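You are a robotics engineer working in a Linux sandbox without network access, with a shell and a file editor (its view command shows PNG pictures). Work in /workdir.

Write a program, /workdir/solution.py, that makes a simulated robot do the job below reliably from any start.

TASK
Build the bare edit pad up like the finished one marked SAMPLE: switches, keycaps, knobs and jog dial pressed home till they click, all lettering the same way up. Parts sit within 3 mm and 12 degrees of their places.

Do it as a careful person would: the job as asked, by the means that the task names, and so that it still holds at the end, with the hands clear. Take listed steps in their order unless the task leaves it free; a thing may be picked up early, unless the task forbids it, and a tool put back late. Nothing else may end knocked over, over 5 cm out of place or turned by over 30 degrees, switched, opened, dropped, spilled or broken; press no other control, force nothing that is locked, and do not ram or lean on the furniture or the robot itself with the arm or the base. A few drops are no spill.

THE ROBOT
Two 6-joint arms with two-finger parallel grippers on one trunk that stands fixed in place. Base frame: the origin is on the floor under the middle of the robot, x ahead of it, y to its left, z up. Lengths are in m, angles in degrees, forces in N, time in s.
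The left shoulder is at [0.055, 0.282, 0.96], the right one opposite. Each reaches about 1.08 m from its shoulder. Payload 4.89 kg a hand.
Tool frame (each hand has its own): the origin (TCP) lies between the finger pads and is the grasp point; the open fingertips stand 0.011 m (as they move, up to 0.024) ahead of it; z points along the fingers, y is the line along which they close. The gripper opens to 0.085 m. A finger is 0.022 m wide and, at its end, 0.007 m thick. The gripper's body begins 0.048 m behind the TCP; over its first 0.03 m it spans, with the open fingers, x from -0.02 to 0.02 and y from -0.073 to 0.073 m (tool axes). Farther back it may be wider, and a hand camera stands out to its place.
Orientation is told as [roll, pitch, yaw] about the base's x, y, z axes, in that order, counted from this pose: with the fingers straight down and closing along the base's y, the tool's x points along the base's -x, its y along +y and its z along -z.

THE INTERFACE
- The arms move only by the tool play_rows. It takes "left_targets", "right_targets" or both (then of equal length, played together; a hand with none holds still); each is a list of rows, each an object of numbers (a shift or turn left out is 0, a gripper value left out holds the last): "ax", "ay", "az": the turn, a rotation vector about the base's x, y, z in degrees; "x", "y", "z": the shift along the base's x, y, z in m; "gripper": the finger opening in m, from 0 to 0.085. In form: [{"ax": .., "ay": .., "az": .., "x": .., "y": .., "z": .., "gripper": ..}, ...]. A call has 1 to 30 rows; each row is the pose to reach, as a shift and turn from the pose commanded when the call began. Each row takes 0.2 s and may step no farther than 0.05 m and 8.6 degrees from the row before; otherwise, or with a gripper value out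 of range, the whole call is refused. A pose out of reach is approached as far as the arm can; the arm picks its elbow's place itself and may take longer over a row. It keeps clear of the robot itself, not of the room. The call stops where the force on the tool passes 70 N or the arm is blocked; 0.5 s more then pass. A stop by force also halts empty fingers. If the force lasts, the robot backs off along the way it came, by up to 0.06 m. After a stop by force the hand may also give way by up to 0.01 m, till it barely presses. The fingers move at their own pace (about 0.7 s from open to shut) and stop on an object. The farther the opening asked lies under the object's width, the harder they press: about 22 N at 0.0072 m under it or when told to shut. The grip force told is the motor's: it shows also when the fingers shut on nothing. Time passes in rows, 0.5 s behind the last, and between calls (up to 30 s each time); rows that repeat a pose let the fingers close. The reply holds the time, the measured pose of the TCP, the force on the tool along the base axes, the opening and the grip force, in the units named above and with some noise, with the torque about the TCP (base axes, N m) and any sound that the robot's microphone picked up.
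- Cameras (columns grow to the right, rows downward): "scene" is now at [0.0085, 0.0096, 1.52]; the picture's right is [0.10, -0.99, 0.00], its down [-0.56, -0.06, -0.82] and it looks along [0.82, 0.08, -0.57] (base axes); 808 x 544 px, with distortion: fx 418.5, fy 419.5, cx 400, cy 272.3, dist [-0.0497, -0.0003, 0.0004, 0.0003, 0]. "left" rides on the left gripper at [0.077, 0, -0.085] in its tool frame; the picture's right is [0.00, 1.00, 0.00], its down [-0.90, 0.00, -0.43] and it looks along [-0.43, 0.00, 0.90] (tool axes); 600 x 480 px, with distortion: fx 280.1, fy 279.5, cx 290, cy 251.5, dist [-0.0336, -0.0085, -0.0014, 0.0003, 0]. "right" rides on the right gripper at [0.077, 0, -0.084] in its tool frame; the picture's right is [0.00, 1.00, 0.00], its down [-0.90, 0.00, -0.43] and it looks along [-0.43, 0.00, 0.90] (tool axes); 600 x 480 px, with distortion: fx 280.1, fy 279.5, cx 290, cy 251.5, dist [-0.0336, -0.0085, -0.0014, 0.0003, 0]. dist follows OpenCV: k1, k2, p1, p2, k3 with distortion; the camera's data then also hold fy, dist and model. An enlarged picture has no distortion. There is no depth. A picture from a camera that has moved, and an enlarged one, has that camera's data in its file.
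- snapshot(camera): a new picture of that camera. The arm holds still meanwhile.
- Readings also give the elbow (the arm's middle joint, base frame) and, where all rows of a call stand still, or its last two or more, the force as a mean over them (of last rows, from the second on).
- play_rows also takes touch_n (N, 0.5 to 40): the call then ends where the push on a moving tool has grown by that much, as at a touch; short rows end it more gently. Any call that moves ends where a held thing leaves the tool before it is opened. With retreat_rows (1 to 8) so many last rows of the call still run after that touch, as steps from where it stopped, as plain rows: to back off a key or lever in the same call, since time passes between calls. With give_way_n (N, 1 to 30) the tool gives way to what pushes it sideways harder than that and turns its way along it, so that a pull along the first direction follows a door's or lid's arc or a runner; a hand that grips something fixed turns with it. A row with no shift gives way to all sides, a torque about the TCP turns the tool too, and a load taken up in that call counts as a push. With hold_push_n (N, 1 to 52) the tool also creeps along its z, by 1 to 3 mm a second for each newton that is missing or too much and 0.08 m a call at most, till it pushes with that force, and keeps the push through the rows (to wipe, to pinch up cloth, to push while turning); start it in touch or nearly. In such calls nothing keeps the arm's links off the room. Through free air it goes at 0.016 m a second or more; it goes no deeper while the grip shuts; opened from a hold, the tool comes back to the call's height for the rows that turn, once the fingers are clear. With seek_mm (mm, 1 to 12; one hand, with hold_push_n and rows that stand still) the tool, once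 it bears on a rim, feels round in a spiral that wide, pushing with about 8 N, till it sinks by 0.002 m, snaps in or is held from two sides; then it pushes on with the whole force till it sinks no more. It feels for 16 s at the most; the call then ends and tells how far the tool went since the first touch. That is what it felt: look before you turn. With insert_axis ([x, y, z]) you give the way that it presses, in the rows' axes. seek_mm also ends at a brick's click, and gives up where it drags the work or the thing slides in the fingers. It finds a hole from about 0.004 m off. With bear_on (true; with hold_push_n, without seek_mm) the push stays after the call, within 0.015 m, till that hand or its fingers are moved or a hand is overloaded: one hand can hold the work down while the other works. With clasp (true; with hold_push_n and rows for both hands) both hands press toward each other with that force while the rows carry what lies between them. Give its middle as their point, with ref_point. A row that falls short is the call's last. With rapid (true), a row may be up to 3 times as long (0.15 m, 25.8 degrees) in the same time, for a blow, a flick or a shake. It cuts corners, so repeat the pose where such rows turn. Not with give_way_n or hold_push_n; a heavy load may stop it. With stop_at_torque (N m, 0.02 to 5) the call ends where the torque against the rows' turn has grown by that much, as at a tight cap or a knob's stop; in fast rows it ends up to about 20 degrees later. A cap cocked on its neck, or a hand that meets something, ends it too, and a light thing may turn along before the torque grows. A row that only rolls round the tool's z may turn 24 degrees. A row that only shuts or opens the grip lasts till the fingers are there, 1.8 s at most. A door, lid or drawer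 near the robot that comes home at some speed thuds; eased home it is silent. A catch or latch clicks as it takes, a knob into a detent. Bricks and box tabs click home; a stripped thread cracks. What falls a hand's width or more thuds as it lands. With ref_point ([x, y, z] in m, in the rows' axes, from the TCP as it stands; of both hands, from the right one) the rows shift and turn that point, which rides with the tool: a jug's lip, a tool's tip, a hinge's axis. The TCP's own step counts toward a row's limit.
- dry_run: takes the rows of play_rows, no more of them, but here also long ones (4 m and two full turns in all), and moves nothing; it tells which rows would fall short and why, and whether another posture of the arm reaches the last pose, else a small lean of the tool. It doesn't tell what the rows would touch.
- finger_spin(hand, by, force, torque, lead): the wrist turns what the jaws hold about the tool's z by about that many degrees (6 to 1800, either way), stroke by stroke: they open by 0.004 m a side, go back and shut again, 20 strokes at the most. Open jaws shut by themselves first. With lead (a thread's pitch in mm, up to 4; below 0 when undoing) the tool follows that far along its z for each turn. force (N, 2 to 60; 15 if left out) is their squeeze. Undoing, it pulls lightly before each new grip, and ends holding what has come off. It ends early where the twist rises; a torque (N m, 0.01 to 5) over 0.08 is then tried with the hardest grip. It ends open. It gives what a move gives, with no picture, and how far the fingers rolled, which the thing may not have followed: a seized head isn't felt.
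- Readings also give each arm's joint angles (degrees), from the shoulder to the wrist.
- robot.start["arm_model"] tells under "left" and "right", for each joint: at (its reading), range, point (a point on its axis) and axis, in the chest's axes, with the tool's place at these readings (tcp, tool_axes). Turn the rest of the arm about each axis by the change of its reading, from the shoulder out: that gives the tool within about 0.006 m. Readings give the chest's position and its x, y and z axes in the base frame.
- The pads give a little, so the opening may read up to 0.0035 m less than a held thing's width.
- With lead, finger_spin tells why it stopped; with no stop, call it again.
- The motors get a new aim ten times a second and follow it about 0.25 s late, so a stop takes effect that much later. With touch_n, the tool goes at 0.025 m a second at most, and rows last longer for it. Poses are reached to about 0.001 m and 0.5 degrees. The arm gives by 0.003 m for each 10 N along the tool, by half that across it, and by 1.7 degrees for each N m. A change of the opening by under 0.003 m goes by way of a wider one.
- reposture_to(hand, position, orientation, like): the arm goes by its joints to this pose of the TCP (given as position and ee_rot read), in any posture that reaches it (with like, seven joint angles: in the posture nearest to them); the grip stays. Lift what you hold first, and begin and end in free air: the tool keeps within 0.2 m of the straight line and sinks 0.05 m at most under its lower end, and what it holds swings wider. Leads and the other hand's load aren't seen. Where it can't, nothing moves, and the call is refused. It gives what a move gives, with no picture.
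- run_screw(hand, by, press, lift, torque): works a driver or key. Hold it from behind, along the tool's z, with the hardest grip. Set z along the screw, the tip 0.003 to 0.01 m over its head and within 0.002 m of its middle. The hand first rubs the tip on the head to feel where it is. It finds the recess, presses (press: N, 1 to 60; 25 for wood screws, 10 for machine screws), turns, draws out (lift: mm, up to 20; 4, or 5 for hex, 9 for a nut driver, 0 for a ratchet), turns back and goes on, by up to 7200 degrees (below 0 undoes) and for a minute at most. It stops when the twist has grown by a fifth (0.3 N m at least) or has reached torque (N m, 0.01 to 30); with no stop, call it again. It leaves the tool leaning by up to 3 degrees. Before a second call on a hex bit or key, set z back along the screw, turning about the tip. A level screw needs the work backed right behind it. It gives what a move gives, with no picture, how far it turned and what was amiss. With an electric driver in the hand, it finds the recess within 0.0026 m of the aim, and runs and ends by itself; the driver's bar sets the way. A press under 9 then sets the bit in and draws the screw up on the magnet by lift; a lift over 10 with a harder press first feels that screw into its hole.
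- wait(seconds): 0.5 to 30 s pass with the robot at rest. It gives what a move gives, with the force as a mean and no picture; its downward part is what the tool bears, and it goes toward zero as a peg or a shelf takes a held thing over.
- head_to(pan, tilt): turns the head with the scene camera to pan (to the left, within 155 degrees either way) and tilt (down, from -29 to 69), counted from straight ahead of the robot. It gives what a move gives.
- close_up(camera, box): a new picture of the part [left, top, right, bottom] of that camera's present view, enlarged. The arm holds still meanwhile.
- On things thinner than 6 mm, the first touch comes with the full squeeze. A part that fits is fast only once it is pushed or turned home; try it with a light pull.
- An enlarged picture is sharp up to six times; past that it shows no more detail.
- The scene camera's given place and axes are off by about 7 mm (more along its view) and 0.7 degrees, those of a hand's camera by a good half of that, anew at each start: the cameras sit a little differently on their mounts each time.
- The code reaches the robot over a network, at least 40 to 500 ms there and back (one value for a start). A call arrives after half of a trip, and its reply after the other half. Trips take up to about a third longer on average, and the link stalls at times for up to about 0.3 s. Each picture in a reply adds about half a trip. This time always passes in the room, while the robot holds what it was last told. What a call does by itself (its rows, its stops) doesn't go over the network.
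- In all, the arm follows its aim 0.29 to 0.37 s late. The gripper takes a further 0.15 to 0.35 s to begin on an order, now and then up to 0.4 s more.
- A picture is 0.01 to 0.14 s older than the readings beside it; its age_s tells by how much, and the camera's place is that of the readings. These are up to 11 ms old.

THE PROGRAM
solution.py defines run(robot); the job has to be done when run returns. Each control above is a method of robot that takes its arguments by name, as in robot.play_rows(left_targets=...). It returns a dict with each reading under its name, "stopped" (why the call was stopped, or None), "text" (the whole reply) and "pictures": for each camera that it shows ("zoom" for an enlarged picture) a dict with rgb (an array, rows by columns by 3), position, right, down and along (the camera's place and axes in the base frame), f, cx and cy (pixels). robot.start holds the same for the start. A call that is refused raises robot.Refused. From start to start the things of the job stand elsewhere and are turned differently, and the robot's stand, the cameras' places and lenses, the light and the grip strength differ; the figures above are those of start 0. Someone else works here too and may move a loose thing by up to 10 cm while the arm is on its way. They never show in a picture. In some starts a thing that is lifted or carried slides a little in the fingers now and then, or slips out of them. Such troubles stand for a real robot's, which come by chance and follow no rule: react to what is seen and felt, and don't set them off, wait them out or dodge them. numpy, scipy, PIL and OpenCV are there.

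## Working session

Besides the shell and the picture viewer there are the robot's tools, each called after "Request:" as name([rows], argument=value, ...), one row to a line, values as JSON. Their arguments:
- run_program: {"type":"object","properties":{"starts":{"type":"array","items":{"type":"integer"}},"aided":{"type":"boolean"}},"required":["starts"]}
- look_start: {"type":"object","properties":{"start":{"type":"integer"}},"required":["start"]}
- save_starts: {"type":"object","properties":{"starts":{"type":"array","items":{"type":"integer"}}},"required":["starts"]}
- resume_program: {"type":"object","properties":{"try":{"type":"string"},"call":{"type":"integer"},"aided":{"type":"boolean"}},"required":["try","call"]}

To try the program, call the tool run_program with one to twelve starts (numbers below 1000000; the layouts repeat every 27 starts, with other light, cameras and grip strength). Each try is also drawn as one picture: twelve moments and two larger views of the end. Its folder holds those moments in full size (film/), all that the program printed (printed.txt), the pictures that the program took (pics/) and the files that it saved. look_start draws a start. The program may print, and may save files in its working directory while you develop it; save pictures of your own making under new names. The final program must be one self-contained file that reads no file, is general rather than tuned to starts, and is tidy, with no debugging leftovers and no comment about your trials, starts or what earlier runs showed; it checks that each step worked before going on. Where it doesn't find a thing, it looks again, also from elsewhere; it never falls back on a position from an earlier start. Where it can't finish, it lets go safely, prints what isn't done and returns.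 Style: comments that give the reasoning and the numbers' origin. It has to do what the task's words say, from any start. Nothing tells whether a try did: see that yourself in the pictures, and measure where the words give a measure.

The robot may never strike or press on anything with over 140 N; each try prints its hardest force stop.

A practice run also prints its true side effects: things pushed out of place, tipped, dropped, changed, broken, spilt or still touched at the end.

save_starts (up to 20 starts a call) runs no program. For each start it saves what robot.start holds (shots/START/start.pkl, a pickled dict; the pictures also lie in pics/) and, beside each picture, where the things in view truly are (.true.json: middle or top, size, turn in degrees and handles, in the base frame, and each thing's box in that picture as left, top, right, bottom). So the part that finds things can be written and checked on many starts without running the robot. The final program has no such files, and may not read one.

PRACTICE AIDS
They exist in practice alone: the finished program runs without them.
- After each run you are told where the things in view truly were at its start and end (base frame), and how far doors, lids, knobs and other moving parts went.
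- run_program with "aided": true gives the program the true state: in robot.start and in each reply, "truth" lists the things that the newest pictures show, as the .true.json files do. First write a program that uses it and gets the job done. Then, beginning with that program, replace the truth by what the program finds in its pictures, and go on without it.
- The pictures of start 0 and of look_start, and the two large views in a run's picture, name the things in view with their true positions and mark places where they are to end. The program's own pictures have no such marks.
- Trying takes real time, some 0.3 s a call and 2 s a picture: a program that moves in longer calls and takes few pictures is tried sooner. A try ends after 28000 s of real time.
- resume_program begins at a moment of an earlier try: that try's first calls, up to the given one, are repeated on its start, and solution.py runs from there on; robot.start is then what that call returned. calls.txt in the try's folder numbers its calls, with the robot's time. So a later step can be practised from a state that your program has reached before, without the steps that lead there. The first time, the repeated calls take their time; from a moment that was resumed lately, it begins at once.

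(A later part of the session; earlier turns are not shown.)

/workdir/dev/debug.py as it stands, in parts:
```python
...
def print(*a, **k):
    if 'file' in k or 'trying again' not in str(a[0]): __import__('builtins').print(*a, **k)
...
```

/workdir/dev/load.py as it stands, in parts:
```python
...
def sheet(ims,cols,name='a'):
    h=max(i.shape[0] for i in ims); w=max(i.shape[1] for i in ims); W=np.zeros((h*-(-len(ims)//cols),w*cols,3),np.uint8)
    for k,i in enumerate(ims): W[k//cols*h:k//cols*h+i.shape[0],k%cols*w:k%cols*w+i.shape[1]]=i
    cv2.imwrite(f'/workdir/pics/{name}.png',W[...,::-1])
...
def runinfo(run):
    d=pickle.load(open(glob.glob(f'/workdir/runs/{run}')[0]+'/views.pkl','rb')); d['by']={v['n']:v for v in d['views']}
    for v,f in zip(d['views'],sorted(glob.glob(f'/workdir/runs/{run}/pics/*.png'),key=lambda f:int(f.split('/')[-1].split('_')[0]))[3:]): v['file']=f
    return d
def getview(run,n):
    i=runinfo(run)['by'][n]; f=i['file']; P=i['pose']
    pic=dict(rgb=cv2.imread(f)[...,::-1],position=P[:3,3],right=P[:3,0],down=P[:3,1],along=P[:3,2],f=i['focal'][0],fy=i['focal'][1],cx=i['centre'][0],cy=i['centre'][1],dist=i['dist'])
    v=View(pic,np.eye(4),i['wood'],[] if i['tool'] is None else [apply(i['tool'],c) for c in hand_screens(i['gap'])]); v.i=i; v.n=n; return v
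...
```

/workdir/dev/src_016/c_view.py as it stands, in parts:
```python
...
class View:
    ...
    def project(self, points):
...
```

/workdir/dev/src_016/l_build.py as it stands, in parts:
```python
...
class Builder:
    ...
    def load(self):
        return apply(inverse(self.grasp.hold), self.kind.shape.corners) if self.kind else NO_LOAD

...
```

View /workdir/runs/016_start119/film.png

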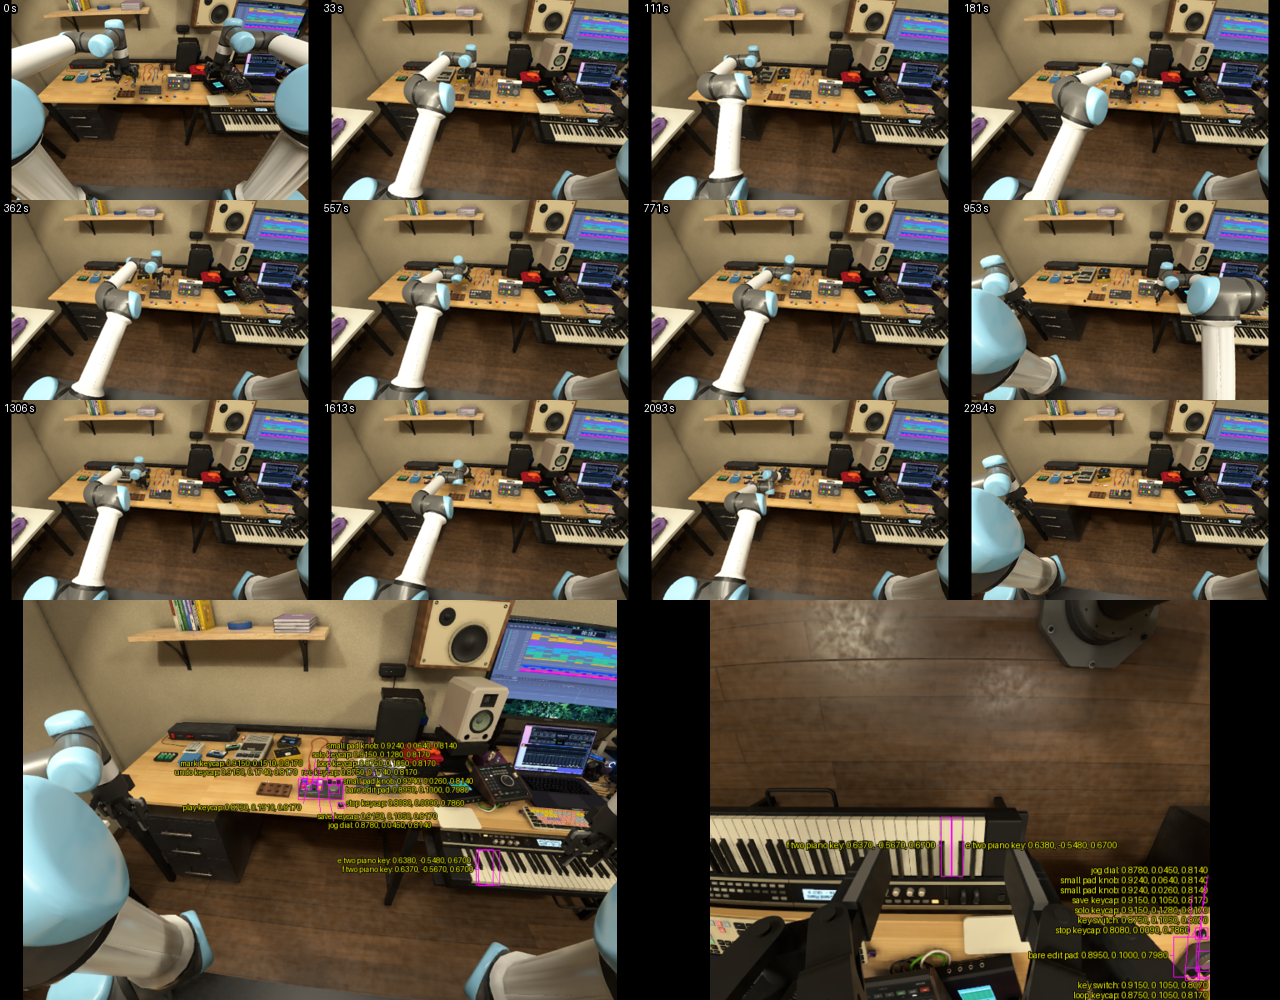

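```bash
cd /workdir; export OMP_NUM_THREADS=1; awk '$1<=400' runs/016_start119/log.txt | grep -E "id switch|grasp|SEAT|set down" | cut -c1-150; for r in 114 117; do echo == $r; n=$(grep -m1 "left the tool" runs/016_start$r/log.txt | awk '{print $1}'); awk -v n=$n '$1>=n-15 && $1<=n+70' runs/016_start$r/log.txt | grep -v -E "settle|  pad |held" | cut -c1-170; done; sed -n 29,100p dev/load.py
```

```text
  61    78   id switch [57, 61] [979.9 328.2 788. ] -> switch q 0.88 [980.2 329.5 780.6] yaw 29.1 tilt 0.0 cpu 1.5
  61    78   grasp switch cost 2.5 left seat  w 15.6 slant 6 lean 6 tip [2.  0.  7.5] stretch 0.798 roll 27 clash 0.0 cpu 0.4
  90   112   id switch [86, 90] [940.9 433.2 788. ] -> switch q 0.86 [941.2 432.5 780.6] yaw 0.7 tilt 0.0 cpu 1.7
  90   112   grasp switch cost 0.1 left seat  w 15.6 slant 0 lean 0 tip [0.  0.  6.4] stretch 0.777 roll -9 clash 0.0 cpu 0.4
 116   145 SEAT 0 switch True
 124   154   id switch [120, 124] [988.9  58.2 788. ] -> switch q 0.90 [988.6  57.7 780.6] yaw 36.7 tilt 0.0 cpu 1.6
 124   154   grasp switch cost 4.2 left DESK tilt 0  w 15.6 slant 25 lean 25 tip [-0.  -0.7  6.1] stretch 0.800 roll -42 clash 0.4 cpu 0.5
 139   179   set down [812.8  94.8 787.6]
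 147   186   id switch [143, 147] [812.8  93.3 788. ] -> switch q 0.81 [813.5  93.9 780.6] yaw 29.3 tilt 0.0 cpu 1.5
 147   186   grasp switch cost 0.5 left seat  w 15.6 slant 0 lean 0 tip [0.  0.  6.4] stretch 0.716 roll 43 clash 0.0 cpu 0.4
 171   220 SEAT 1 switch True
 179   227   id switch [175, 179] [991.9 149.7 788. ] -> switch q 0.89 [991.6 150.6 780.6] yaw 19.2 tilt 0.0 cpu 1.4
 179   227   grasp switch cost 4.6 left DESK tilt 0  w 15.6 slant 25 lean 25 tip [0.7 0.  6.1] stretch 0.778 roll 28 clash 0.0 cpu 0.5
 193   249   set down [807.   93.4 787.9]
 201   257   id switch [197, 201] [807.   93.4 788. ] -> switch q 0.87 [807.6  94.  780.6] yaw 0.1 tilt 0.0 cpu 1.6
 201   257   grasp switch cost 0.8 left seat  w 15.6 slant 0 lean 0 tip [0.  0.  6.4] stretch 0.710 roll 14 clash 0.0 cpu 0.4
 231   295 SEAT 2 switch True
 243   305   id switch [239, 243] [904.9 403.2 788. ] -> switch q 0.86 [904.3 402.4 780.6] yaw 83.1 tilt 0.0 cpu 1.4
 243   305   grasp switch cost 3.3 left seat  w 15.6 slant 6 lean 6 tip [-2.   0.   7.5] stretch 0.743 roll 73 clash 0.0 cpu 0.4
 265   330   id switch [261, 265] [913.2 128.8 806. ] -> switch q 0.83 [914.6 128.3 800.2] yaw 0.3 tilt 0.0 cpu 5.1
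 274   344   id switch [270, 274] [908.5 293.7 788. ] -> switch q 0.90 [908.2 293.4 780.6] yaw 21.0 tilt 0.0 cpu 1.3
 274   344   grasp switch cost 3.2 left seat  w 15.6 slant 6 lean 6 tip [-2.   0.   7.5] stretch 0.777 roll 20 clash 0.0 cpu 0.4
 302   378 SEAT 3 switch True
 310   386   id switch [306, 310] [856.9 412.2 791. ] -> switch q 0.86 [857.  412.5 780.6] yaw 59.7 tilt 0.0 cpu 1.5
 310   386   grasp switch cost 0.0 left seat  w 15.6 slant 0 lean 0 tip [-0.  -0.   6.4] stretch 0.692 roll -39 clash 0.0 cpu 0.4
 335   422 SEAT 4 switch True
 347   432   id switch [343, 347] [898.9 466.2 788. ] -> switch q 0.85 [898.7 466.9 780.6] yaw 30.7 tilt 0.0 cpu 1.4
 347   432   grasp switch cost 0.0 left seat  w 15.6 slant 0 lean 0 tip [0.  0.  6.4] stretch 0.735 roll 18 clash 0.0 cpu 0.4
 373   467 SEAT 5 switch True
 385   479   id switch [381, 385] [807.4  10.2 791. ] -> black keycap q 0.87 [807.    9.1 780.6] yaw 30.9 tilt 0.0 cpu 1.6 0.91 0.08 0.78 0.06
 397   493   id switch [393, 397] [1081.9  209.7  788. ] -> switch q 0.90 [1081.4  210.6  780.6] yaw 44.4 tilt 0.0 cpu 1.5
 397   493   grasp switch cost 24.6 left DESK tilt 0 FREE w 22.1 slant 40 lean 40 tip [-1.4  1.4  8.6] stretch 0.787 roll 3 clash 2.2 cpu 0.4
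== 114
  98   154   id switch [94, 98] [888.5 131.5 787.5] -> switch q 0.86 [888.4 131.1 780.1] yaw 5.5 tilt 0.0 cpu 1.5
  98   154   grasp switch cost 0.0 left seat  w 15.6 slant 0 lean 0 tip [0.  0.  6.4] stretch 0.773 roll 16 clash 0.0 cpu 0.5
 110   175   picked switch gap 15.7
 122   191   id switch [118, 122] [813.9 176.4 793.5] -> switch q 0.75 [815.  173.9 800.3] yaw -0.7 tilt 0.0 cpu 5.7
 123   191   nothing switch [815.4 150.9 804.5]
 131   209   id switch [127, 131] [883.3 131.  787.5] -> switch q 0.88 [882.6 131.4 780.1] yaw 13.1 tilt 0.0 cpu 1.5
 131   209   grasp switch cost 0.0 left seat  w 15.6 slant 0 lean 0 tip [0.  0.  6.4] stretch 0.767 roll 24 clash 0.0 cpu 0.6
 144   232   picked switch gap 15.7
 159   254   home switch True 159 q 0.85 [-0.2  0.1  0. ] yaw 0.1 tilt 0.0
 159   254 SEAT 1 switch True
 167   263   id switch [163, 167] [891.5 413.5 787.5] -> switch q 0.84 [891.7 413.7 780.1] yaw 76.0 tilt 0.0 cpu 1.5
 167   263   grasp switch cost 0.0 left seat  w 15.6 slant 0 lean 0 tip [-0.  -0.   6.4] stretch 0.727 roll -23 clash 0.0 cpu 0.6
 175   281   picked switch gap 15.6
== 117
  86   135   picked switch gap 15.5
  90   141 MISHAP it met something over its place
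 101   153   id switch [97, 101] [806.  110.4 816.8] -> switch q 0.88 [805.9 110.1 803.3] yaw 84.4 tilt 0.0 cpu 5.3
 102   153   grasp switch cost 0.0 left seat  w 15.6 slant 0 lean 0 tip [-0.  -0.   6.4] stretch 0.706 roll 7 clash 0.0 cpu 0.6
 110   173   picked switch gap 15.5
 125   191   home switch True 125 q 0.89 [0.3 0.3 0. ] yaw -0.2 tilt 0.0
 125   191 SEAT 0 switch True
 133   200   id switch [129, 133] [688.  -38.5 789.8] -> switch q 0.86 [687.7 -39.1 779.4] yaw 23.5 tilt 0.0 cpu 1.4
 133   200   grasp switch cost 0.0 left seat  w 15.6 slant 0 lean 0 tip [-0.  -0.   6.4] stretch 0.672 roll -40 clash 0.0 cpu 0.6
 144   218   picked switch gap 15.8
 157   235   home switch True 157 q 0.87 [ 0.5 -0.1  0. ] yaw -0.6 tilt 0.0
 157   235 SEAT 1 switch True
def runinfo(run):
    d=pickle.load(open(glob.glob(f'/workdir/runs/{run}')[0]+'/views.pkl','rb')); d['by']={v['n']:v for v in d['views']}
    for v,f in zip(d['views'],sorted(glob.glob(f'/workdir/runs/{run}/pics/*.png'),key=lambda f:int(f.split('/')[-1].split('_')[0]))[3:]): v['file']=f
    return d
def getview(run,n):
    i=runinfo(run)['by'][n]; f=i['file']; P=i['pose']
    pic=dict(rgb=cv2.imread(f)[...,::-1],position=P[:3,3],right=P[:3,0],down=P[:3,1],along=P[:3,2],f=i['focal'][0],fy=i['focal'][1],cx=i['centre'][0],cy=i['centre'][1],dist=i['dist'])
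    v=View(pic,np.eye(4),i['wood'],[] if i['tool'] is None else [apply(i['tool'],c) for c in hand_screens(i['gap'])]); v.i=i; v.n=n; return v
def kind_of(run,name):
    return {'switch':SWITCH,'knob':KNOB,'jog dial':DIAL}.get(name) or keycap(name.split()[0],dict(runinfo(run)['letters'])[name])
def cases(pattern):
    for f in sorted(glob.glob(f'/workdir/runs/{pattern}/log.txt')):
        run=f.split('/')[-2]
        for m in re.finditer(r'locate (.*?) \[(\d+), (\d+)\] ([-\d.]+) \[(.*?)\]',open(f).read()):
            yield run,m[1],(int(m[2]),int(m[3])),float(m[4]),np.array(m[5].split(),float)*MM
def crop(v,p,w=.045,size=200,label=''):
    k=size/(w*v.scale_at(p)); u=v.project(p)
    im=cv2.warpAffine(v.rgb,np.array([[k,0,size/2-k*u[0]],[0,k,size/2-k*u[1]]]),(size,size),flags=cv2.INTER_AREA)
    cv2.putText(im,label,(2,12),0,.42,(0,255,255),1,cv2.LINE_AA); return im
def seats_at(run,v):
    seats=seats_for([kind_of(run,k) for k,_ in runinfo(run)['letters']])
    for s,d in zip(seats,v.i['done']): s.done=d
    return seats
def logtext(run): return open(glob.glob(f'/workdir/runs/{run}/log.txt')[0]).read()
def places(pattern):
    for f in sorted(glob.glob(f'/workdir/runs/{pattern}/log.txt')):
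        run=f.split('/')[-2]
        for m in re.finditer(r'PLACE (.*?) \[(\d+), (\d+)\] \[(.*?)\]',open(f).read()):
            yield run,m[1],(int(m[2]),int(m[3])),np.array(m[4].split(),float)*MM
def all_kinds(run): return [SWITCH]+[kind_of(run,k) for k,_ in runinfo(run)['letters']]+[KNOB,DIAL]
def pmap(f,items):
    import multiprocessing as mp
    cv2.setNumThreads(0)
    with mp.Pool(2) as p: return p.map(f,list(items),1)

def replay(run,upto):
    """desk map as it was after call `upto`"""
    R=runinfo(run); L=logtext(run); sv=[int(m[1]) for m in re.finditer(r'^ *(\d+) +\d+ survey',L,re.M) if int(m[1])<=upto][-1]
    desk=Desk(R['by'][sv]['pad'],R['sample'])
    for n in range(sv-3,sv+1): desk.add(getview(run,n),R['by'][n]['pad'])
    desk.find_edge(); yield sv,desk
    for i in R['views']:
        if sv<i['n']<=upto and i['name']!='scene' and np.any(i['dist']):
            v=getview(run,i['n'])
            if i['kind']: v.hide(apply(i['tool']@inverse(i['hold']),kind_of(run,i['kind']).shape.corners))
            desk.add(v,i['pad']); yield i['n'],desk
def deskpic(desk,label='',k=2):
    im=cv2.applyColorMap(np.uint8(np.sqrt(desk.limits/.15)*255),cv2.COLORMAP_TURBO)[::-1,::-1,::-1].copy(); im[(desk.inland<0)[::-1,::-1]]//=2
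    im=cv2.resize(im,None,fx=k,fy=k,interpolation=cv2.INTER_NEAREST); cv2.putText(im,label,(2,14),0,.5,(255,255,255),1); return im
class _R:
    start=pickle.load(open('/workdir/shots/0/start.pkl','rb'))
def bench_at(run,n):
    b=Bench(_R()); R=runinfo(run); v=getview(run,n); b.pad=v.i['pad']; b.sample=R['sample']; b.seats=seats_at(run,v)
    for _,b.desk in replay(run,n): pass
    for a in b.arms: a.aim=a.tool=v.i['tool'] if a.side==v.i['name'] else a.parking
    b.arm=[a for a in b.arms if a.side==v.i['name']][0]
    return b
def found_at(run,n):
    m=re.search(r'id (.*?) \[(\d+), %d\] \[(.*?)\]'%n,logtext(run)); k=kind_of(run,m[1]); h=runinfo(run)['desk']
    return k,identify([getview(run,int(m[2])),getview(run,n)],k,[k],np.array(m[3].split(),float)*MM,h,h)[2]
def reliefpic(rel,at,tool=None,gap=0,half=100,k=2,label=''):
    im=cv2.applyColorMap(np.uint8(np.sqrt(rel.heights.clip(0,.15)/.15)*255),cv2.COLORMAP_TURBO)[...,::-1]; c=rel.index(at)
    im=np.pad(im,((half,half),(half,half),(0,0)))[c[0]:c[0]+2*half,c[1]:c[1]+2*half]; im=cv2.resize(im,None,fx=k,fy=k,interpolation=cv2.INTER_NEAREST)
    if tool is not None:
        for pts,w in zip(hand_points(gap),(0,10)):
            p=apply(tool,pts)
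            for q,d in zip((rel.index(p)-c+half)*k,rel.depths(p,w)): cv2.circle(im,(int(q[1]),int(q[0])),1+(w>0),(255,0,255) if d>0 else (255,255,255),-1)
    im=im[::-1,::-1].copy(); cv2.putText(im,label,(2,14),0,.5,(255,255,255),1); return im
```

```bash
cd /workdir; export OMP_NUM_THREADS=1; awk '$1>=1615 && $1<=1700' runs/016_start119/log.txt | grep -E "id switch|grasp|SEAT|set down|MISH" | cut -c1-150;  python - <<'E'
exec(open('dev/load.py').read())
run='016_start119'; R=runinfo(run)
print([v['n'] for v in R['views'] if 50<v['n']<130])
ims=[]
for n in (56,77,81,174,392,396):
    v=getview(run,n); im=v.rgb.copy(); u=v.project(np.array([1.0814,.2106,.788]))
    cv2.circle(im,tuple(int(a) for a in u),18,(0,255,255),1); cv2.putText(im,str(n),(2,20),0,.7,(0,255,255),2); ims.append(im)
sheet(ims,3)
E
```

```text
1615  2127 MISHAP the fingers met something
1624  2138   id switch [1620, 1624] [1104.9  209.8  788. ] -> switch q 0.91 [1105.4  209.7  780.6] yaw 54.4 tilt 0.0 cpu 1.8
1624  2138   grasp switch cost 8.0 left DESK tilt 0  w 15.6 slant 55 lean 55 tip [-0.  -2.9 10.5] stretch 0.802 roll 155 clash 19.7 cpu 0.5
1640  2170   set down [810.3 142.9 788.2]
1648  2177   id switch [1644, 1648] [810.3 142.9 788. ] -> switch q 0.83 [810.5 142.4 780.6] yaw 30.2 tilt 0.0 cpu 1.7
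1648  2177   grasp switch cost 0.0 left seat  w 15.6 slant 0 lean 0 tip [0.  0.  6.4] stretch 0.695 roll 41 clash 0.0 cpu 0.5
1675  2213 SEAT 7 switch True
1687  2225   grasp yellow keycap cost 0.0 left seat  w 17.8 slant 0 lean 0 tip [ 0.  -0.   1.5] stretch 0.752 roll -13 clash 0.0 cpu 0.5
[51, 52, 53, 56, 57, 60, 61, 64, 77, 78, 81, 82, 85, 86, 89, 90, 93, 104, 108, 116, 119, 120, 123, 124, 127]
```

View /workdir/pics/a.png

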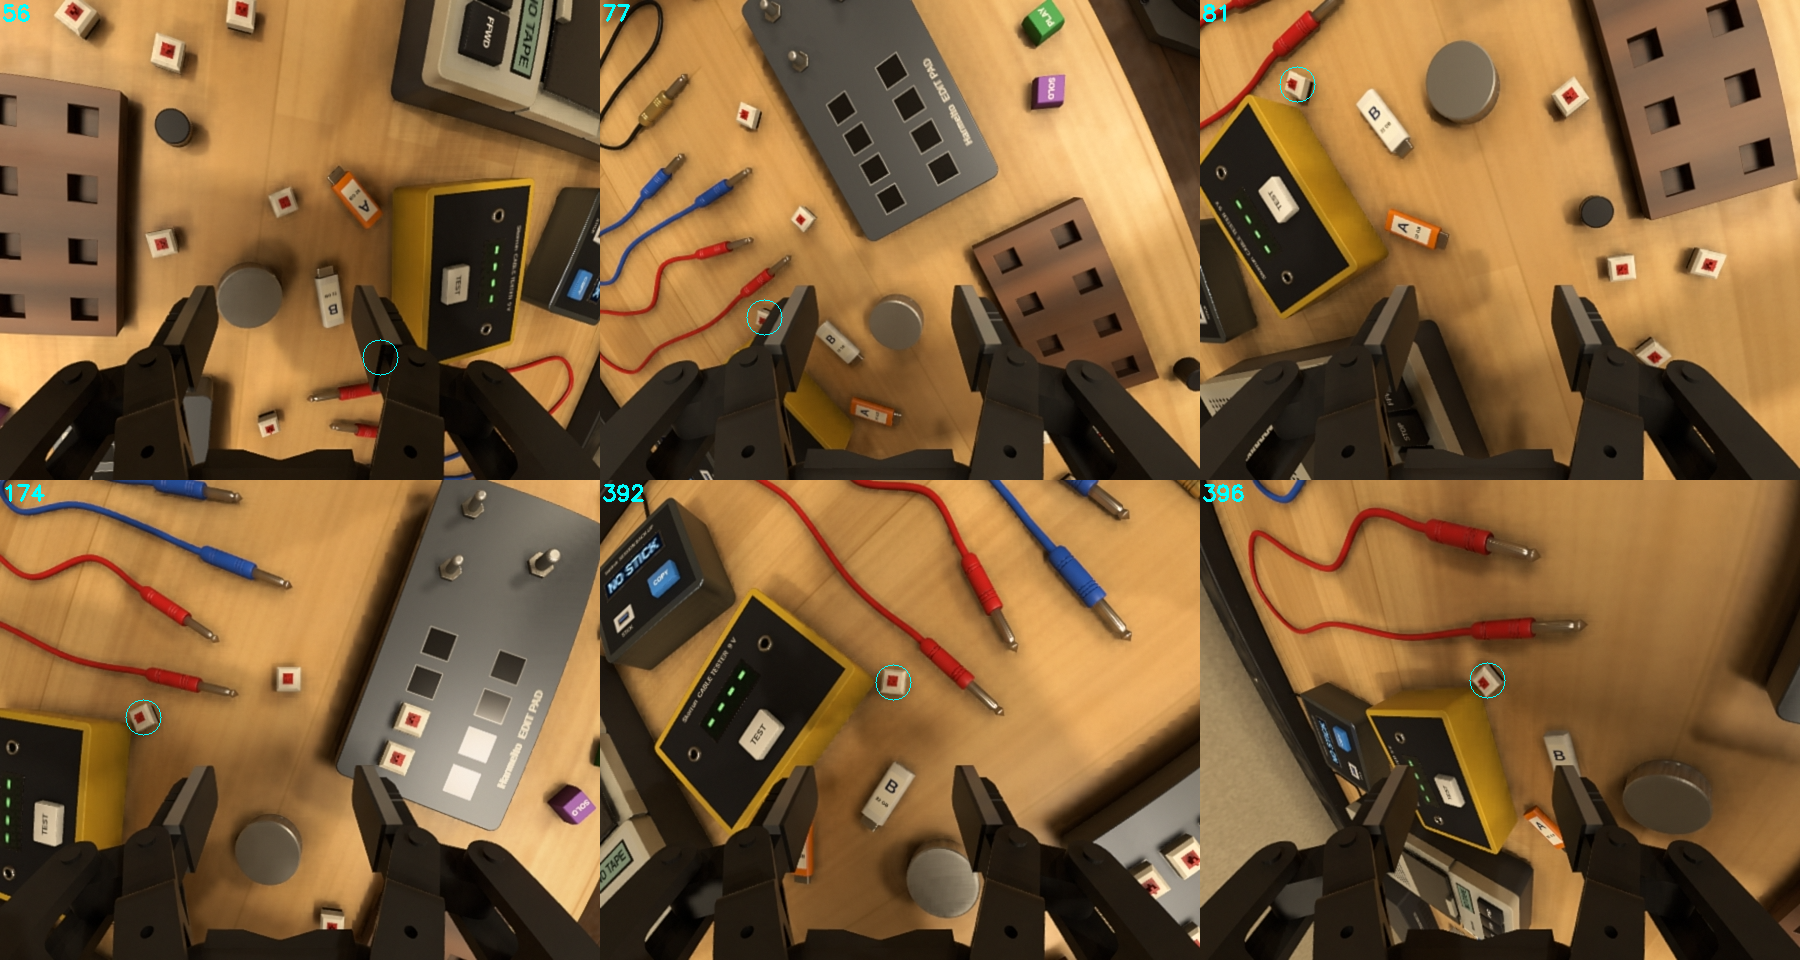

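```bash
cd /workdir; export OMP_NUM_THREADS=1; grep -E "^ *(70|71|72|253|254|255)\b" runs/016_start119/calls.txt | cut -c1-400;  python - <<'E'
exec(open('dev/load.py').read())
run='016_start119'; R=runinfo(run)
print([v['n'] for v in R['views'] if 230<v['n']<400 and np.any(v['dist'])])
ims=[]
for n in (238,260,269,273,305,388):
    v=getview(run,n); im=v.rgb.copy()
    cv2.putText(im,str(n),(2,20),0,.7,(0,255,255),2); ims.append(im)
sheet(ims,3)
E
```

```text
70 94.2 s play_rows
71 95.1 s play_rows
72 96.0 s play_rows
253 319.1 s play_rows
254 320.7 s play_rows
255 321.7 s play_rows
[234, 238, 242, 260, 264, 266, 269, 273, 289, 305, 309, 322, 338, 342, 346, 359, 376, 380, 384, 388, 392, 396]
```

View /workdir/pics/a.png

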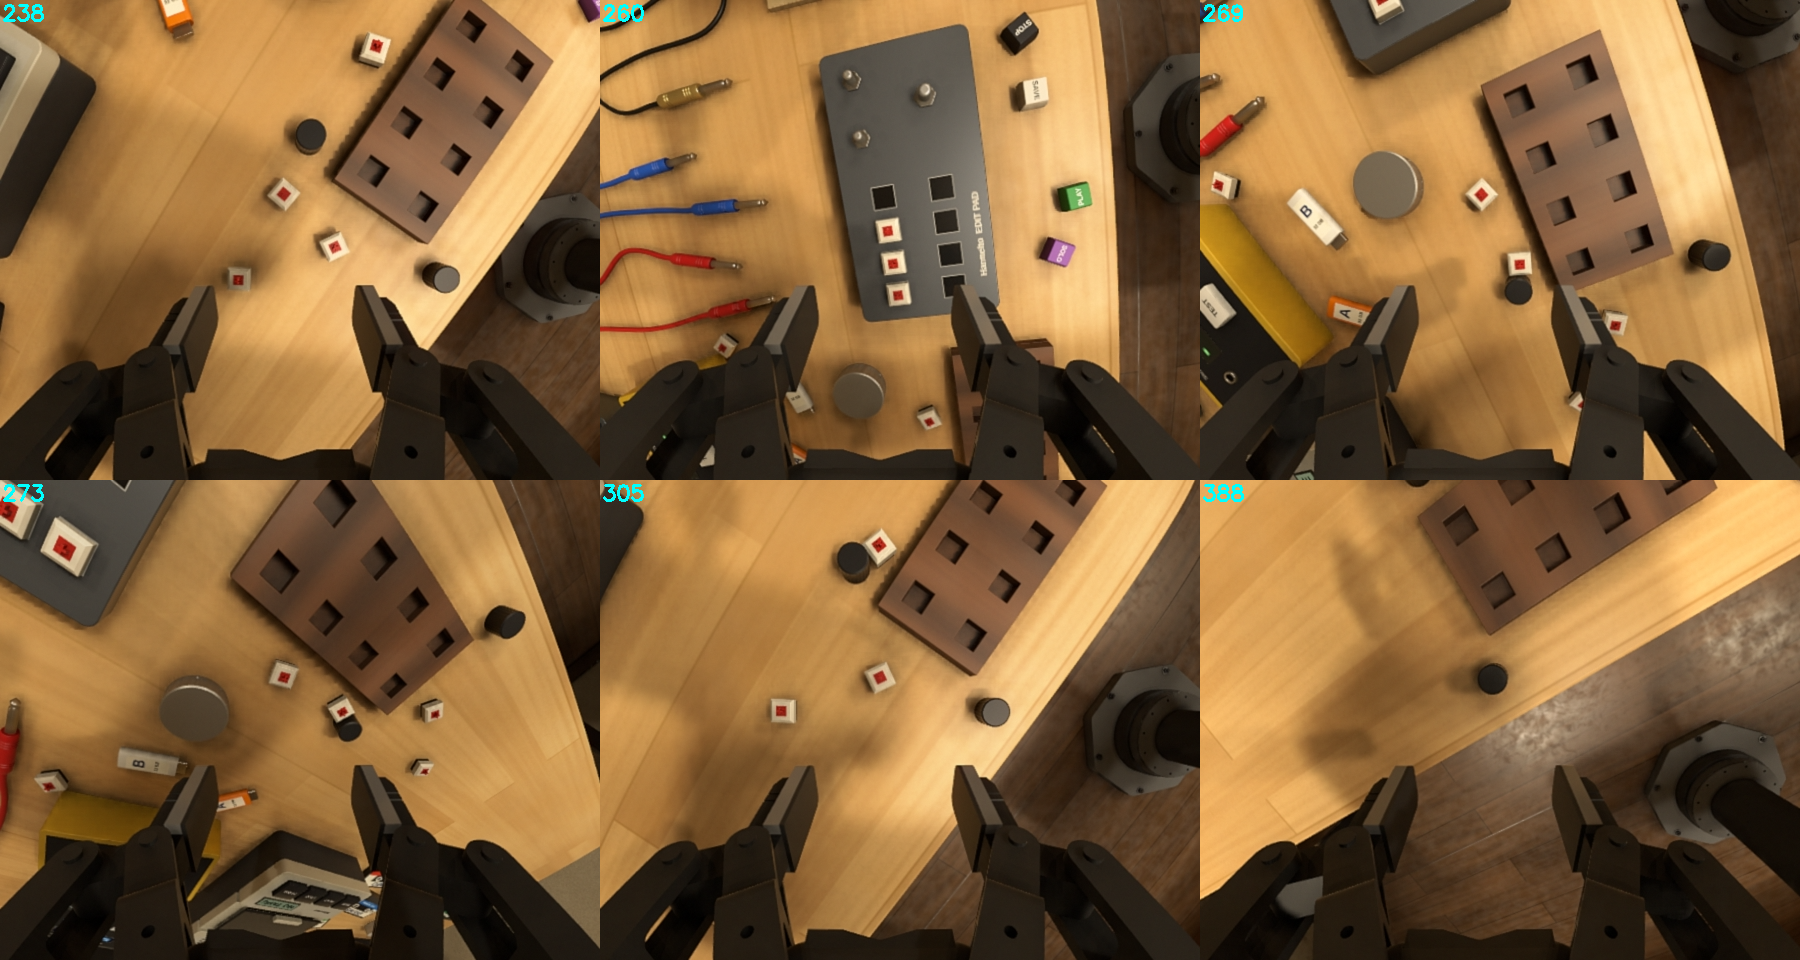

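```bash
cd /workdir; export OMP_NUM_THREADS=1; awk '$1>=1050' runs/016_start119/log.txt | grep -E "id switch|grasp|MISH" | sed -e 's/id switch \[[0-9, ]*\] \[[^]]*\] -> switch//' -e 's/cpu.*//' -e 's/grasp switch//' | cut -c12- | paste - - - | cut -c1-210 | uniq | head -40; awk '$1>=1436 && $1<=1448' runs/016_start119/log.txt | cut -c1-200; python - <<'E'
import pickle
s=pickle.load(open('shots/0/start.pkl','rb'))
import numpy as np
np.set_printoptions(suppress=True,precision=4)
for k,v in s['arm_model']['left'].items(): print(k,np.array(v))
E
```

```text
   q 0.91 [1091.7  206.9  780.6] yaw 38.4 tilt 0.0 	   cost 49.3 left DESK tilt 0  w 15.6 slant 60 lean 60 tip [ 0.  21.9 11. ] stretch 0.796 roll 140 clash 26.1 	MISHAP the fingers met something
   q 0.91 [1091.7  207.   780.6] yaw 38.4 tilt 0.0 	   cost 22.1 left DESK tilt 0 FREE w 21.3 slant 40 lean 40 tip [ 1.  -1.7  8.6] stretch 0.799 roll -16 clash 21.2 	MISHAP the fingers met something
   q 0.88 [1092.1  206.9  780.6] yaw 37.9 tilt 0.0 	   cost 22.7 left DESK tilt 0 FREE w 22.1 slant 40 lean 40 tip [ 7.1 -7.1  8.6] stretch 0.807 roll -2 clash 22.8 	MISHAP the fingers met something
   q 0.90 [1091.7  207.   780.6] yaw 38.3 tilt 0.0 	   cost 22.6 left DESK tilt 0 FREE w 19.1 slant 40 lean 40 tip [-0.5  1.9  8.6] stretch 0.806 roll -31 clash 24.4 	MISHAP the fingers met something
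   q 0.89 [1092.   207.3  780.6] yaw 38.2 tilt 0.0 	   cost 22.0 left DESK tilt 0 FREE w 22.1 slant 40 lean 40 tip [ 4.2 -4.2  8.6] stretch 0.803 roll -2 clash 15.4 	MISHAP the fingers met something
   q 0.91 [1091.6  207.1  780.6] yaw 38.3 tilt 0.0 	   cost 48.6 left DESK tilt 0  w 15.6 slant 55 lean 55 tip [ 0.  18.1 10.5] stretch 0.799 roll 137 clash 21.4 	MISHAP the fingers met something
   q 0.91 [1091.7  207.   780.6] yaw 38.5 tilt 0.0 	   cost 47.9 left DESK tilt 0  w 15.6 slant 60 lean 60 tip [ 0.  13.9 11. ] stretch 0.802 roll 140 clash 23.5 	MISHAP the fingers met something
   q 0.91 [1091.7  206.9  780.6] yaw 38.4 tilt 0.0 	   cost 49.3 left DESK tilt 0  w 15.6 slant 60 lean 60 tip [ 0.  21.9 11. ] stretch 0.796 roll 140 clash 15.8 	MISHAP the fingers met something
   q 0.92 [1091.7  207.   780.6] yaw 38.1 tilt 0.0 	   cost 22.6 left DESK tilt 0 FREE w 19.1 slant 40 lean 40 tip [-0.5  1.9  8.6] stretch 0.807 roll -31 clash 19.0 	MISHAP the fingers met something
   q 0.87 [1092.   207.   780.6] yaw 38.1 tilt 0.0 	   cost 47.6 left DESK tilt 0  w 15.6 slant 60 lean 60 tip [ 0.   9.9 11. ] stretch 0.805 roll 140 clash 19.1 	MISHAP the fingers met something
  id switch [1202, 1206] [805.9   8.7 791. ] -> black keycap q 0.94 [807.    9.4 780.6] yaw 29.8 tilt 0.0 	   q 0.92 [1091.7  206.8  780.6] yaw 38.2 tilt 0.0 	   cost 22.1 left DESK tilt 0 FREE w 21.3 slant 40 
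MISHAP the fingers met something	   q 0.85 [1092.   207.2  780.6] yaw 36.7 tilt 0.0 	   cost 22.1 left DESK tilt 0 FREE w 21.3 slant 40 lean 40 tip [ 1.7 -1.   8.6] stretch 0.808 roll 10 clash 3.0 
MISHAP the fingers didn't close on its sides	   q 0.90 [1105.   209.7  780.6] yaw 54.3 tilt 0.0 	   cost 7.8 left DESK tilt 0  w 15.6 slant 55 lean 55 tip [-0.  -6.3 10.5] stretch 0.805 roll 155 clash 36.0 
MISHAP the fingers met something	   q 0.89 [1105.   209.7  780.6] yaw 54.6 tilt 0.0 	   cost 9.3 left DESK tilt 0  w 15.6 slant 60 lean 60 tip [ -0.  -10.1  11. ] stretch 0.808 roll 158 clash 35.7 
MISHAP the fingers met something	   q 0.89 [1105.1  209.8  780.6] yaw 54.7 tilt 0.0 	   cost 9.4 left DESK tilt 0  w 15.6 slant 60 lean 60 tip [-0.  -2.1 11. ] stretch 0.801 roll 158 clash 37.2 
MISHAP the fingers met something	   q 0.89 [1105.1  209.8  780.6] yaw 54.7 tilt 0.0 	   cost 9.3 left DESK tilt 0  w 15.6 slant 60 lean 60 tip [ -0.  -10.1  11. ] stretch 0.808 roll 158 clash 35.6 
MISHAP the fingers met something	   q 0.89 [1104.9  209.5  780.6] yaw 54.3 tilt 0.0 	   cost 13.8 left DESK tilt 0  w 15.6 slant 60 lean 60 tip [ 0.   1.9 11. ] stretch 0.797 roll 158 clash 33.9 
MISHAP the fingers met something	   q 0.89 [1105.1  209.7  780.6] yaw 54.6 tilt 0.0 	   cost 7.8 left DESK tilt 0  w 15.6 slant 55 lean 55 tip [-0.  -6.3 10.5] stretch 0.805 roll 156 clash 37.0 
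MISHAP the fingers met something	   q 0.89 [1105.1  209.7  780.6] yaw 54.7 tilt 0.0 	   cost 13.8 left DESK tilt 0  w 15.6 slant 60 lean 60 tip [ 0.   1.9 11. ] stretch 0.797 roll 158 clash 35.4 
MISHAP the fingers met something	   q 0.89 [1105.   209.7  780.6] yaw 54.8 tilt 0.0 	   cost 8.6 left DESK tilt 0  w 15.6 slant 55 lean 55 tip [-0.  -9.8 10.5] stretch 0.808 roll 156 clash 34.7 
MISHAP the fingers met something	  id switch [1384, 1388] [805.9  10.2 791. ] -> black keycap q 0.92 [807.    9.5 780.6] yaw 30.1 tilt 0.0 	   q 0.89 [1105.   209.5  780.6] yaw 54.4 tilt 0.0 
   cost 24.1 left DESK tilt 0 FREE w 21.3 slant 40 lean 40 tip [-1.   1.7  8.6] stretch 0.808 roll -1 clash 19.0 	MISHAP the fingers met something	   q 0.89 [1105.   209.8  780.6] yaw 54.8 tilt 0.0 
   cost 9.4 left DESK tilt 0  w 15.6 slant 60 lean 60 tip [-0.  -2.1 11. ] stretch 0.800 roll 158 clash 35.0 	MISHAP the fingers met something	   q 0.88 [1104.7  209.9  780.6] yaw 55.1 tilt 0.0 
   cost 24.1 left DESK tilt 0 FREE w 21.3 slant 40 lean 40 tip [-1.   1.7  8.6] stretch 0.808 roll -1 clash 14.6 	MISHAP the fingers met something	   q 0.88 [1104.7  209.9  780.6] yaw 55.0 tilt 0.0 
   cost 49.3 left DESK tilt 0  w 15.6 slant 60 lean 60 tip [ 0.  21.9 11. ] stretch 0.778 roll 157 clash 15.4 	MISHAP the fingers didn't close on its sides	   q 0.89 [1105.   209.8  780.6] yaw 54.8 tilt 0.0 
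   cost 20.4 left DESK tilt 0  w 15.6 slant 55 lean 55 tip [ 0.   4.1 10.5] stretch 0.795 roll 155 clash 30.4 	MISHAP the fingers met something	   q 0.89 [1105.   209.5  780.6] yaw 54.1 tilt 0.0 
   cost 49.3 left DESK tilt 0  w 15.6 slant 60 lean 60 tip [ 0.  21.9 11. ] stretch 0.780 roll 157 clash 3.7 	MISHAP the fingers didn't close on its sides	   q 0.90 [1105.   209.7  780.6] yaw 54.8 tilt 0.0 
   cost 47.9 left DESK tilt 0  w 15.6 slant 60 lean 60 tip [ 0.  13.9 11. ] stretch 0.786 roll 158 clash 15.2 	MISHAP the fingers didn't close on its sides	   q 0.90 [1105.1  209.8  780.6] yaw 54.8 tilt 0.0 
   cost 9.3 left DESK tilt 0  w 15.6 slant 60 lean 60 tip [ -0.  -10.1  11. ] stretch 0.808 roll 158 clash 29.1 	MISHAP the fingers met something	   q 0.89 [1104.9  209.7  780.6] yaw 54.6 tilt 0.0 
   cost 19.3 left DESK tilt 0  w 15.6 slant 45 lean 45 tip [0.  4.5 9.3] stretch 0.806 roll -29 clash 27.5 	MISHAP the fingers met something	   q 0.91 [1105.3  209.6  780.6] yaw 54.3 tilt 0.0 
   cost 48.5 left DESK tilt 0  w 15.6 slant 60 lean 60 tip [ 0.  17.9 11. ] stretch 0.784 roll 157 clash 4.4 	MISHAP the fingers didn't close on its sides	  id switch [1564, 1568] [805.9   8.7 791. ] -> black k
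   q 0.90 [1105.   209.8  780.6] yaw 54.9 tilt 0.0 	   cost 6.7 left DESK tilt 0  w 15.6 slant 50 lean 50 tip [-0.  -3.5  9.9] stretch 0.806 roll 154 clash 29.3 	MISHAP the fingers met something
   q 0.89 [1105.1  209.6  780.6] yaw 54.4 tilt 0.0 	   cost 47.9 left DESK tilt 0  w 15.6 slant 60 lean 60 tip [ 0.  13.9 11. ] stretch 0.787 roll 157 clash 5.4 	MISHAP the fingers didn't close on its sides
   q 0.90 [1104.9  209.8  780.6] yaw 54.5 tilt 0.0 	   cost 19.3 left DESK tilt 0  w 15.6 slant 45 lean 45 tip [0.  4.5 9.3] stretch 0.806 roll -29 clash 21.2 	MISHAP the fingers met something
   q 0.91 [1105.4  209.7  780.6] yaw 54.4 tilt 0.0 	   cost 8.0 left DESK tilt 0  w 15.6 slant 55 lean 55 tip [-0.  -2.9 10.5] stretch 0.802 roll 155 clash 19.7 	   q 0.83 [810.5 142.4 780.6] yaw 30.2 tilt 0.0 
   cost 0.0 left seat  w 15.6 slant 0 lean 0 tip [0.  0.  6.4] stretch 0.695 roll 41 clash 0.0 	  grasp yellow keycap cost 0.0 left seat  w 17.8 slant 0 lean 0 tip [ 0.  -0.   1.5] stretch 0.752 roll -13 clash 
1440  1890     settle [-0.   1.7  0.5] -> [ 0.3 -0.1  0.3] 1 rot [0.2 0.2 0.1]
1442  1893    ! play_rows stopped in row 1 (left hand): the arm was blocked (forearm on somethin []
1444  1896    ! play_rows stopped in row 1 (left hand): the arm was blocked (forearm on somethin []
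1444  1896     settle [-0.  -0.6 12.2] -> [ 4.7 -1.3 31.5] 3 rot [ 0.5 -2.5  0.1]
1447  1901 MISHAP the fingers didn't close on its sides
at [ 2.16  7.03  0.   92.82 99.87 89.98  2.17]
range [[-170.  170.]
 [ -95.  112.]
 [   0.    0.]
 [   2.  164.]
 [ -66.  273.]
 [-170.  170.]
 [-175.  175.]]
point [[0.06   0.42   0.    ]
 [0.0548 0.2821 0.    ]
 [0.0548 0.2821 0.    ]
 [0.1117 0.411  0.4218]
 [0.4977 0.3965 0.3547]
 [0.4929 0.2695 0.3547]
 [0.5928 0.2657 0.2547]]
axis [[ 0.      0.     -1.    ]
 [ 0.0378  0.9993  0.    ]
 [ 0.      0.      0.    ]
 [ 0.0378  0.9993  0.    ]
 [-0.0378 -0.9993  0.    ]
 [ 0.9993 -0.0378  0.0003]
 [-0.0003  0.0003  1.    ]]
slides [False False False False False False False]
tcp [0.5929 0.2657 0.1127]
tool_axes [[-1.      0.     -0.0003]
 [ 0.      1.     -0.0003]
 [ 0.0003 -0.0003 -1.    ]]
```

```bash
cd /workdir; s(){ echo "== $1"; awk -v a=$2 -v b=$3 '$1>=a && $1<=b' runs/016_start$1/log.txt | sed -e 's/cpu.*//' -e 's/stopped in row//' | cut -c1-170; }; s 109 405 425; s 109 532 548; s 113 425 440; s 113 515 532; s 114 402 420; s 115 458 474; s 117 465 501; s 117 612 627; s 117 672 700
```

```text
== 109
 406   506   id orange keycap [402, 406] [714.8   9.8 785.2] -> orange keycap q 0.95 [715.6  10.8 779.6] yaw 124.4 tilt 0.0 
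 406   506   grasp orange keycap cost 0.0 left seat  w 17.8 slant 0 lean 0 tip [ 0.  -0.   1.5] stretch 0.667 roll -34 clash 0.0 
 412   517     settle [ 1.   0.6 -0.1] -> [-0.2  0.3 -0.3] 2 rot [-0.2  0.1  0.1]
 413   518    ! play_rows  1 (left hand): the force on the tool changed by as much []
 413   518 MISHAP the fingers met something
 422   525   id orange keycap [418, 422] [687.1   1.8 788.2] -> orange keycap q 0.98 [687.    0.9 779.6] yaw 122.2 tilt 0.0 
 422   525   grasp orange keycap cost 0.0 left seat  w 17.8 slant 0 lean 0 tip [ 0.  -0.   1.5] stretch 0.648 roll -34 clash 0.0 
== 109
 533   661     settle [ 0.4  0.8 -0.1] -> [-0.2 -0.  -0.5] 2 rot [ 0.2 -0.2 -0. ]
 534   664    ! play_rows  8 (left hand): it sank and bears again, or is held from ['heard: snap']
 534   664   press red keycap True end [-0.2  1.8  3.2] : it sank and bears again, or is held from two 
 542   671     pad 542 True 0.71 moved [-0.2 -0.1  0. ] -0.09 
 546   676     settle [-1.6 -1.2 -1. ] -> [0.7 0.3 0.4] 3 rot [ 0.  -0.2  0.2]
 547   679    ! play_rows  7 (left hand): the force on the tool changed by as much []
 548   680   push_home red keycap True
 548   680   home red keycap True 538 q 0.96 [0.  0.3 0. ] yaw -1.6 tilt 0.0
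 548   680 SEAT 12 red keycap True
== 113
 425   637     settle [-0.4 -0.2  0. ] -> [-0.4 -0.2  0. ] 0 rot [-0.2  0.1 -0. ]
 426   640    ! play_rows  9 (left hand): it sank and bears again, or is held from ['heard: snap']
 426   640   press blue keycap True end [ 0.3 -1.1  3.2] : it sank and bears again, or is held from two 
 434   648     pad 434 True 0.72 moved [-0.1  0.2  0. ] 0.08 
 438   655     settle [-0.3  0.5 -3.3] -> [-0.5  0.4  1.1] 3 rot [-0.3 -0.2  0.1]
 439   658    ! play_rows  7 (left hand): the force on the tool changed by as much []
 440   659   push_home blue keycap True
 440   659   home blue keycap True 430 q 0.92 [-0.1 -0.3  0. ] yaw 0.7 tilt 0.0
 440   659 SEAT 8 blue keycap True
== 113
 519   774     settle [ 0.6 -0.4 -2.1] -> [ 0.4 -0.6  1.1] 3 rot [ 0.1 -0.1 -0.2]
 522   778     settle [-0.7 -1.6  0.8] -> [0.1 0.4 0.2] 2 rot [ 0.1 -0.  -0.2]
 524   781   picked white keycap gap 17.4
 527   788     pad 527 True 0.80 moved [ 0.4 -0.4  0. ] -0.23 
 529   793     settle [ 0.9  1.1 -0.3] -> [0.4 0.2 0. ] 1 rot [-0.1 -0.1  0.2]
 531   794 MISHAP it has slid in the fingers
 531   794     held white keycap 531 0.27 0.27 [0. 0. 0.] gap 17.4
== 114
 407   637     settle [-0.3  1.4 -1.9] -> [ 0.2 -0.5 -1. ] 3 rot [0.1 0.  0. ]
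 411   642     settle [ 0.5 -1.9 -0. ] -> [0.1 0.4 0.2] 3 rot [0.1 0.  0. ]
 413   645   picked blue keycap gap 17.7
 416   649     pad 416 True 0.66 moved [-0.1  0.   0. ] -0.08 
 417   653     settle [-0.3 -0.3 -0.2] -> [-0.3 -0.3 -0.2] 0 rot [ 0.2 -0.1 -0.2]
 419   654 MISHAP it has slid in the fingers
 419   654     held blue keycap 419 0.24 0.24 [0. 0. 0.] gap 17.7
== 115
 459   556     held purple keycap 459 0.60 0.60 [0. 0. 0.] gap 17.5
 459   556     pad 459 True 0.78 moved [0.5 0.2 0. ] 0.10 
 461   559     settle [-0.9 -0.6  1.1] -> [-0.   0.4 -0.1] 1 rot [-0.1  0.2 -0.1]
 462   561    ! play_rows  8 (left hand): it sank and bears again, or is held from ['heard: snap']
 462   561   press purple keycap True end [-0.  -0.  -0.3] : it sank and bears again, or is held from two 
 470   568     pad 470 True 0.70 moved [-0.7  0.1  0. ] -0.01 
 472   572     settle [ 0.9 -0.2 -0.1] -> [-0.2  0.6 -0.2] 1 rot [-0.1  0.2  0.1]
 473   574    ! play_rows  7 (left hand): the force on the tool changed by as much []
 474   575   push_home purple keycap True
 474   575   home purple keycap True 466 q 0.63 [0.  0.3 0. ] yaw -0.4 tilt 0.0
 474   575 SEAT 10 purple keycap True
== 117
 467   690     settle [ 0.7  1.4 -0.8] -> [-0.  -0.5  0.4] 2 rot [-0.   0.1 -0. ]
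 471   694     settle [-0.1 -0.6  0.5] -> [-0.1  0.5  0.1] 3 rot [-0.   0.1 -0. ]
 473   698   picked orange keycap gap 17.5
 476   703     pad 476 True 0.73 moved [-0.2 -0.1  0. ] -0.18 
 480   710     settle [-2.3 -1.   0.2] -> [ 0.6  0.  -0.2] 3 rot [0.2 0.1 0.2]
 482   711     held orange keycap 482 0.23 0.81 [-0.9 -0.4  0.1] gap 17.5
 482   711     pad 482 True 0.73 moved [ 0.4 -0.1  0. ] 0.12 
 483   713     settle [ 0.2 -0.3  0. ] -> [ 0.2 -0.3  0. ] 0 rot [0.1 0.2 0.1]
 484   731   press orange keycap False end [-3.4  3.3  1.2] 
 492   740     pad 492 True 0.66 moved [-2.4  3.4  0. ] 0.89 
 495   744     pad 495 True 0.66 moved [-0.1  0.3  0. ] 0.09 
 499   752     settle [-0.5 -1.4 -4.2] -> [-0.7  0.2 -0.2] 3 rot [-0.5  0.1 -0.1]
 500   755    ! play_rows  7 (left hand): the force on the tool changed by as much ['heard: snap']
 501   756   push_home orange keycap True
 501   756   home orange keycap True 488 q 0.95 [0.9 0.5 0. ] yaw -1.9 tilt 0.0
 501   756 SEAT 9 orange keycap True
== 117
 613   933     settle [0.6 0.3 0.4] -> [-0.2 -0.1 -0.5] 1 rot [ 0.3 -0.6  0.3]
 614   935    ! play_rows  7 (right hand): it sank and bears again, or is held fro ['heard: snap']
 614   935   press red keycap True end [0.9 0.1 2.6] ): it sank and bears again, or is held from two
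 622   944     pad 622 True 0.78 moved [0.4 0.5 0. ] 0.06 
 625   949     settle [ 0.4 -0.6  0.8] -> [ 0.3  0.  -0.3] 2 rot [-0.1 -0.3  0.1]
 626   952    ! play_rows  7 (right hand): the force on the tool changed by as muc []
 627   953   push_home red keycap True
 627   953   home red keycap True 618 q 1.01 [ 0.4 -0.6  0. ] yaw -0.3 tilt 0.0
 627   953 SEAT 12 red keycap True
== 117
 672  1015   id black keycap [668, 672] [ 773.5 -230.5  788.1] -> black keycap q 0.92 [ 773.5 -230.9  779.4] yaw -74.3 tilt 0.0 
 672  1015   grasp black keycap cost 47.3 right DESK tilt 0  w 17.8 slant 45 lean 45 tip [ -0.  -17.9   9.3] stretch 0.446 roll 11 clash 0.4 
 679  1031     settle [0.8 1.1 0.7] -> [-0.3  0.5 -0.2] 3 rot [ 0.5  0.  -0. ]
 683  1036     settle [-0.3  0.5  1.5] -> [-0.2 -0.7 -0.8] 3 rot [ 0.5  0.  -0. ]
 686  1041 MISHAP the fingers didn't close on its sides
 695  1053   id black keycap [691, 695] [ 775.  -230.9  785.1] -> black keycap q 0.95 [ 773.2 -230.6  779.4] yaw -75.2 tilt 0.0 
 695  1053   grasp black keycap cost 23.9 right DESK tilt 0 FREE w 21.6 slant 30 lean 30 tip [-0.9 -3.4  7. ] stretch 0.506 roll -5 clash 24.0 
 699  1066     settle [ 0.3 -0.1 -0.3] -> [ 0.3 -0.1 -0.3] 0 rot [ 0.1  0.  -0.2]
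```

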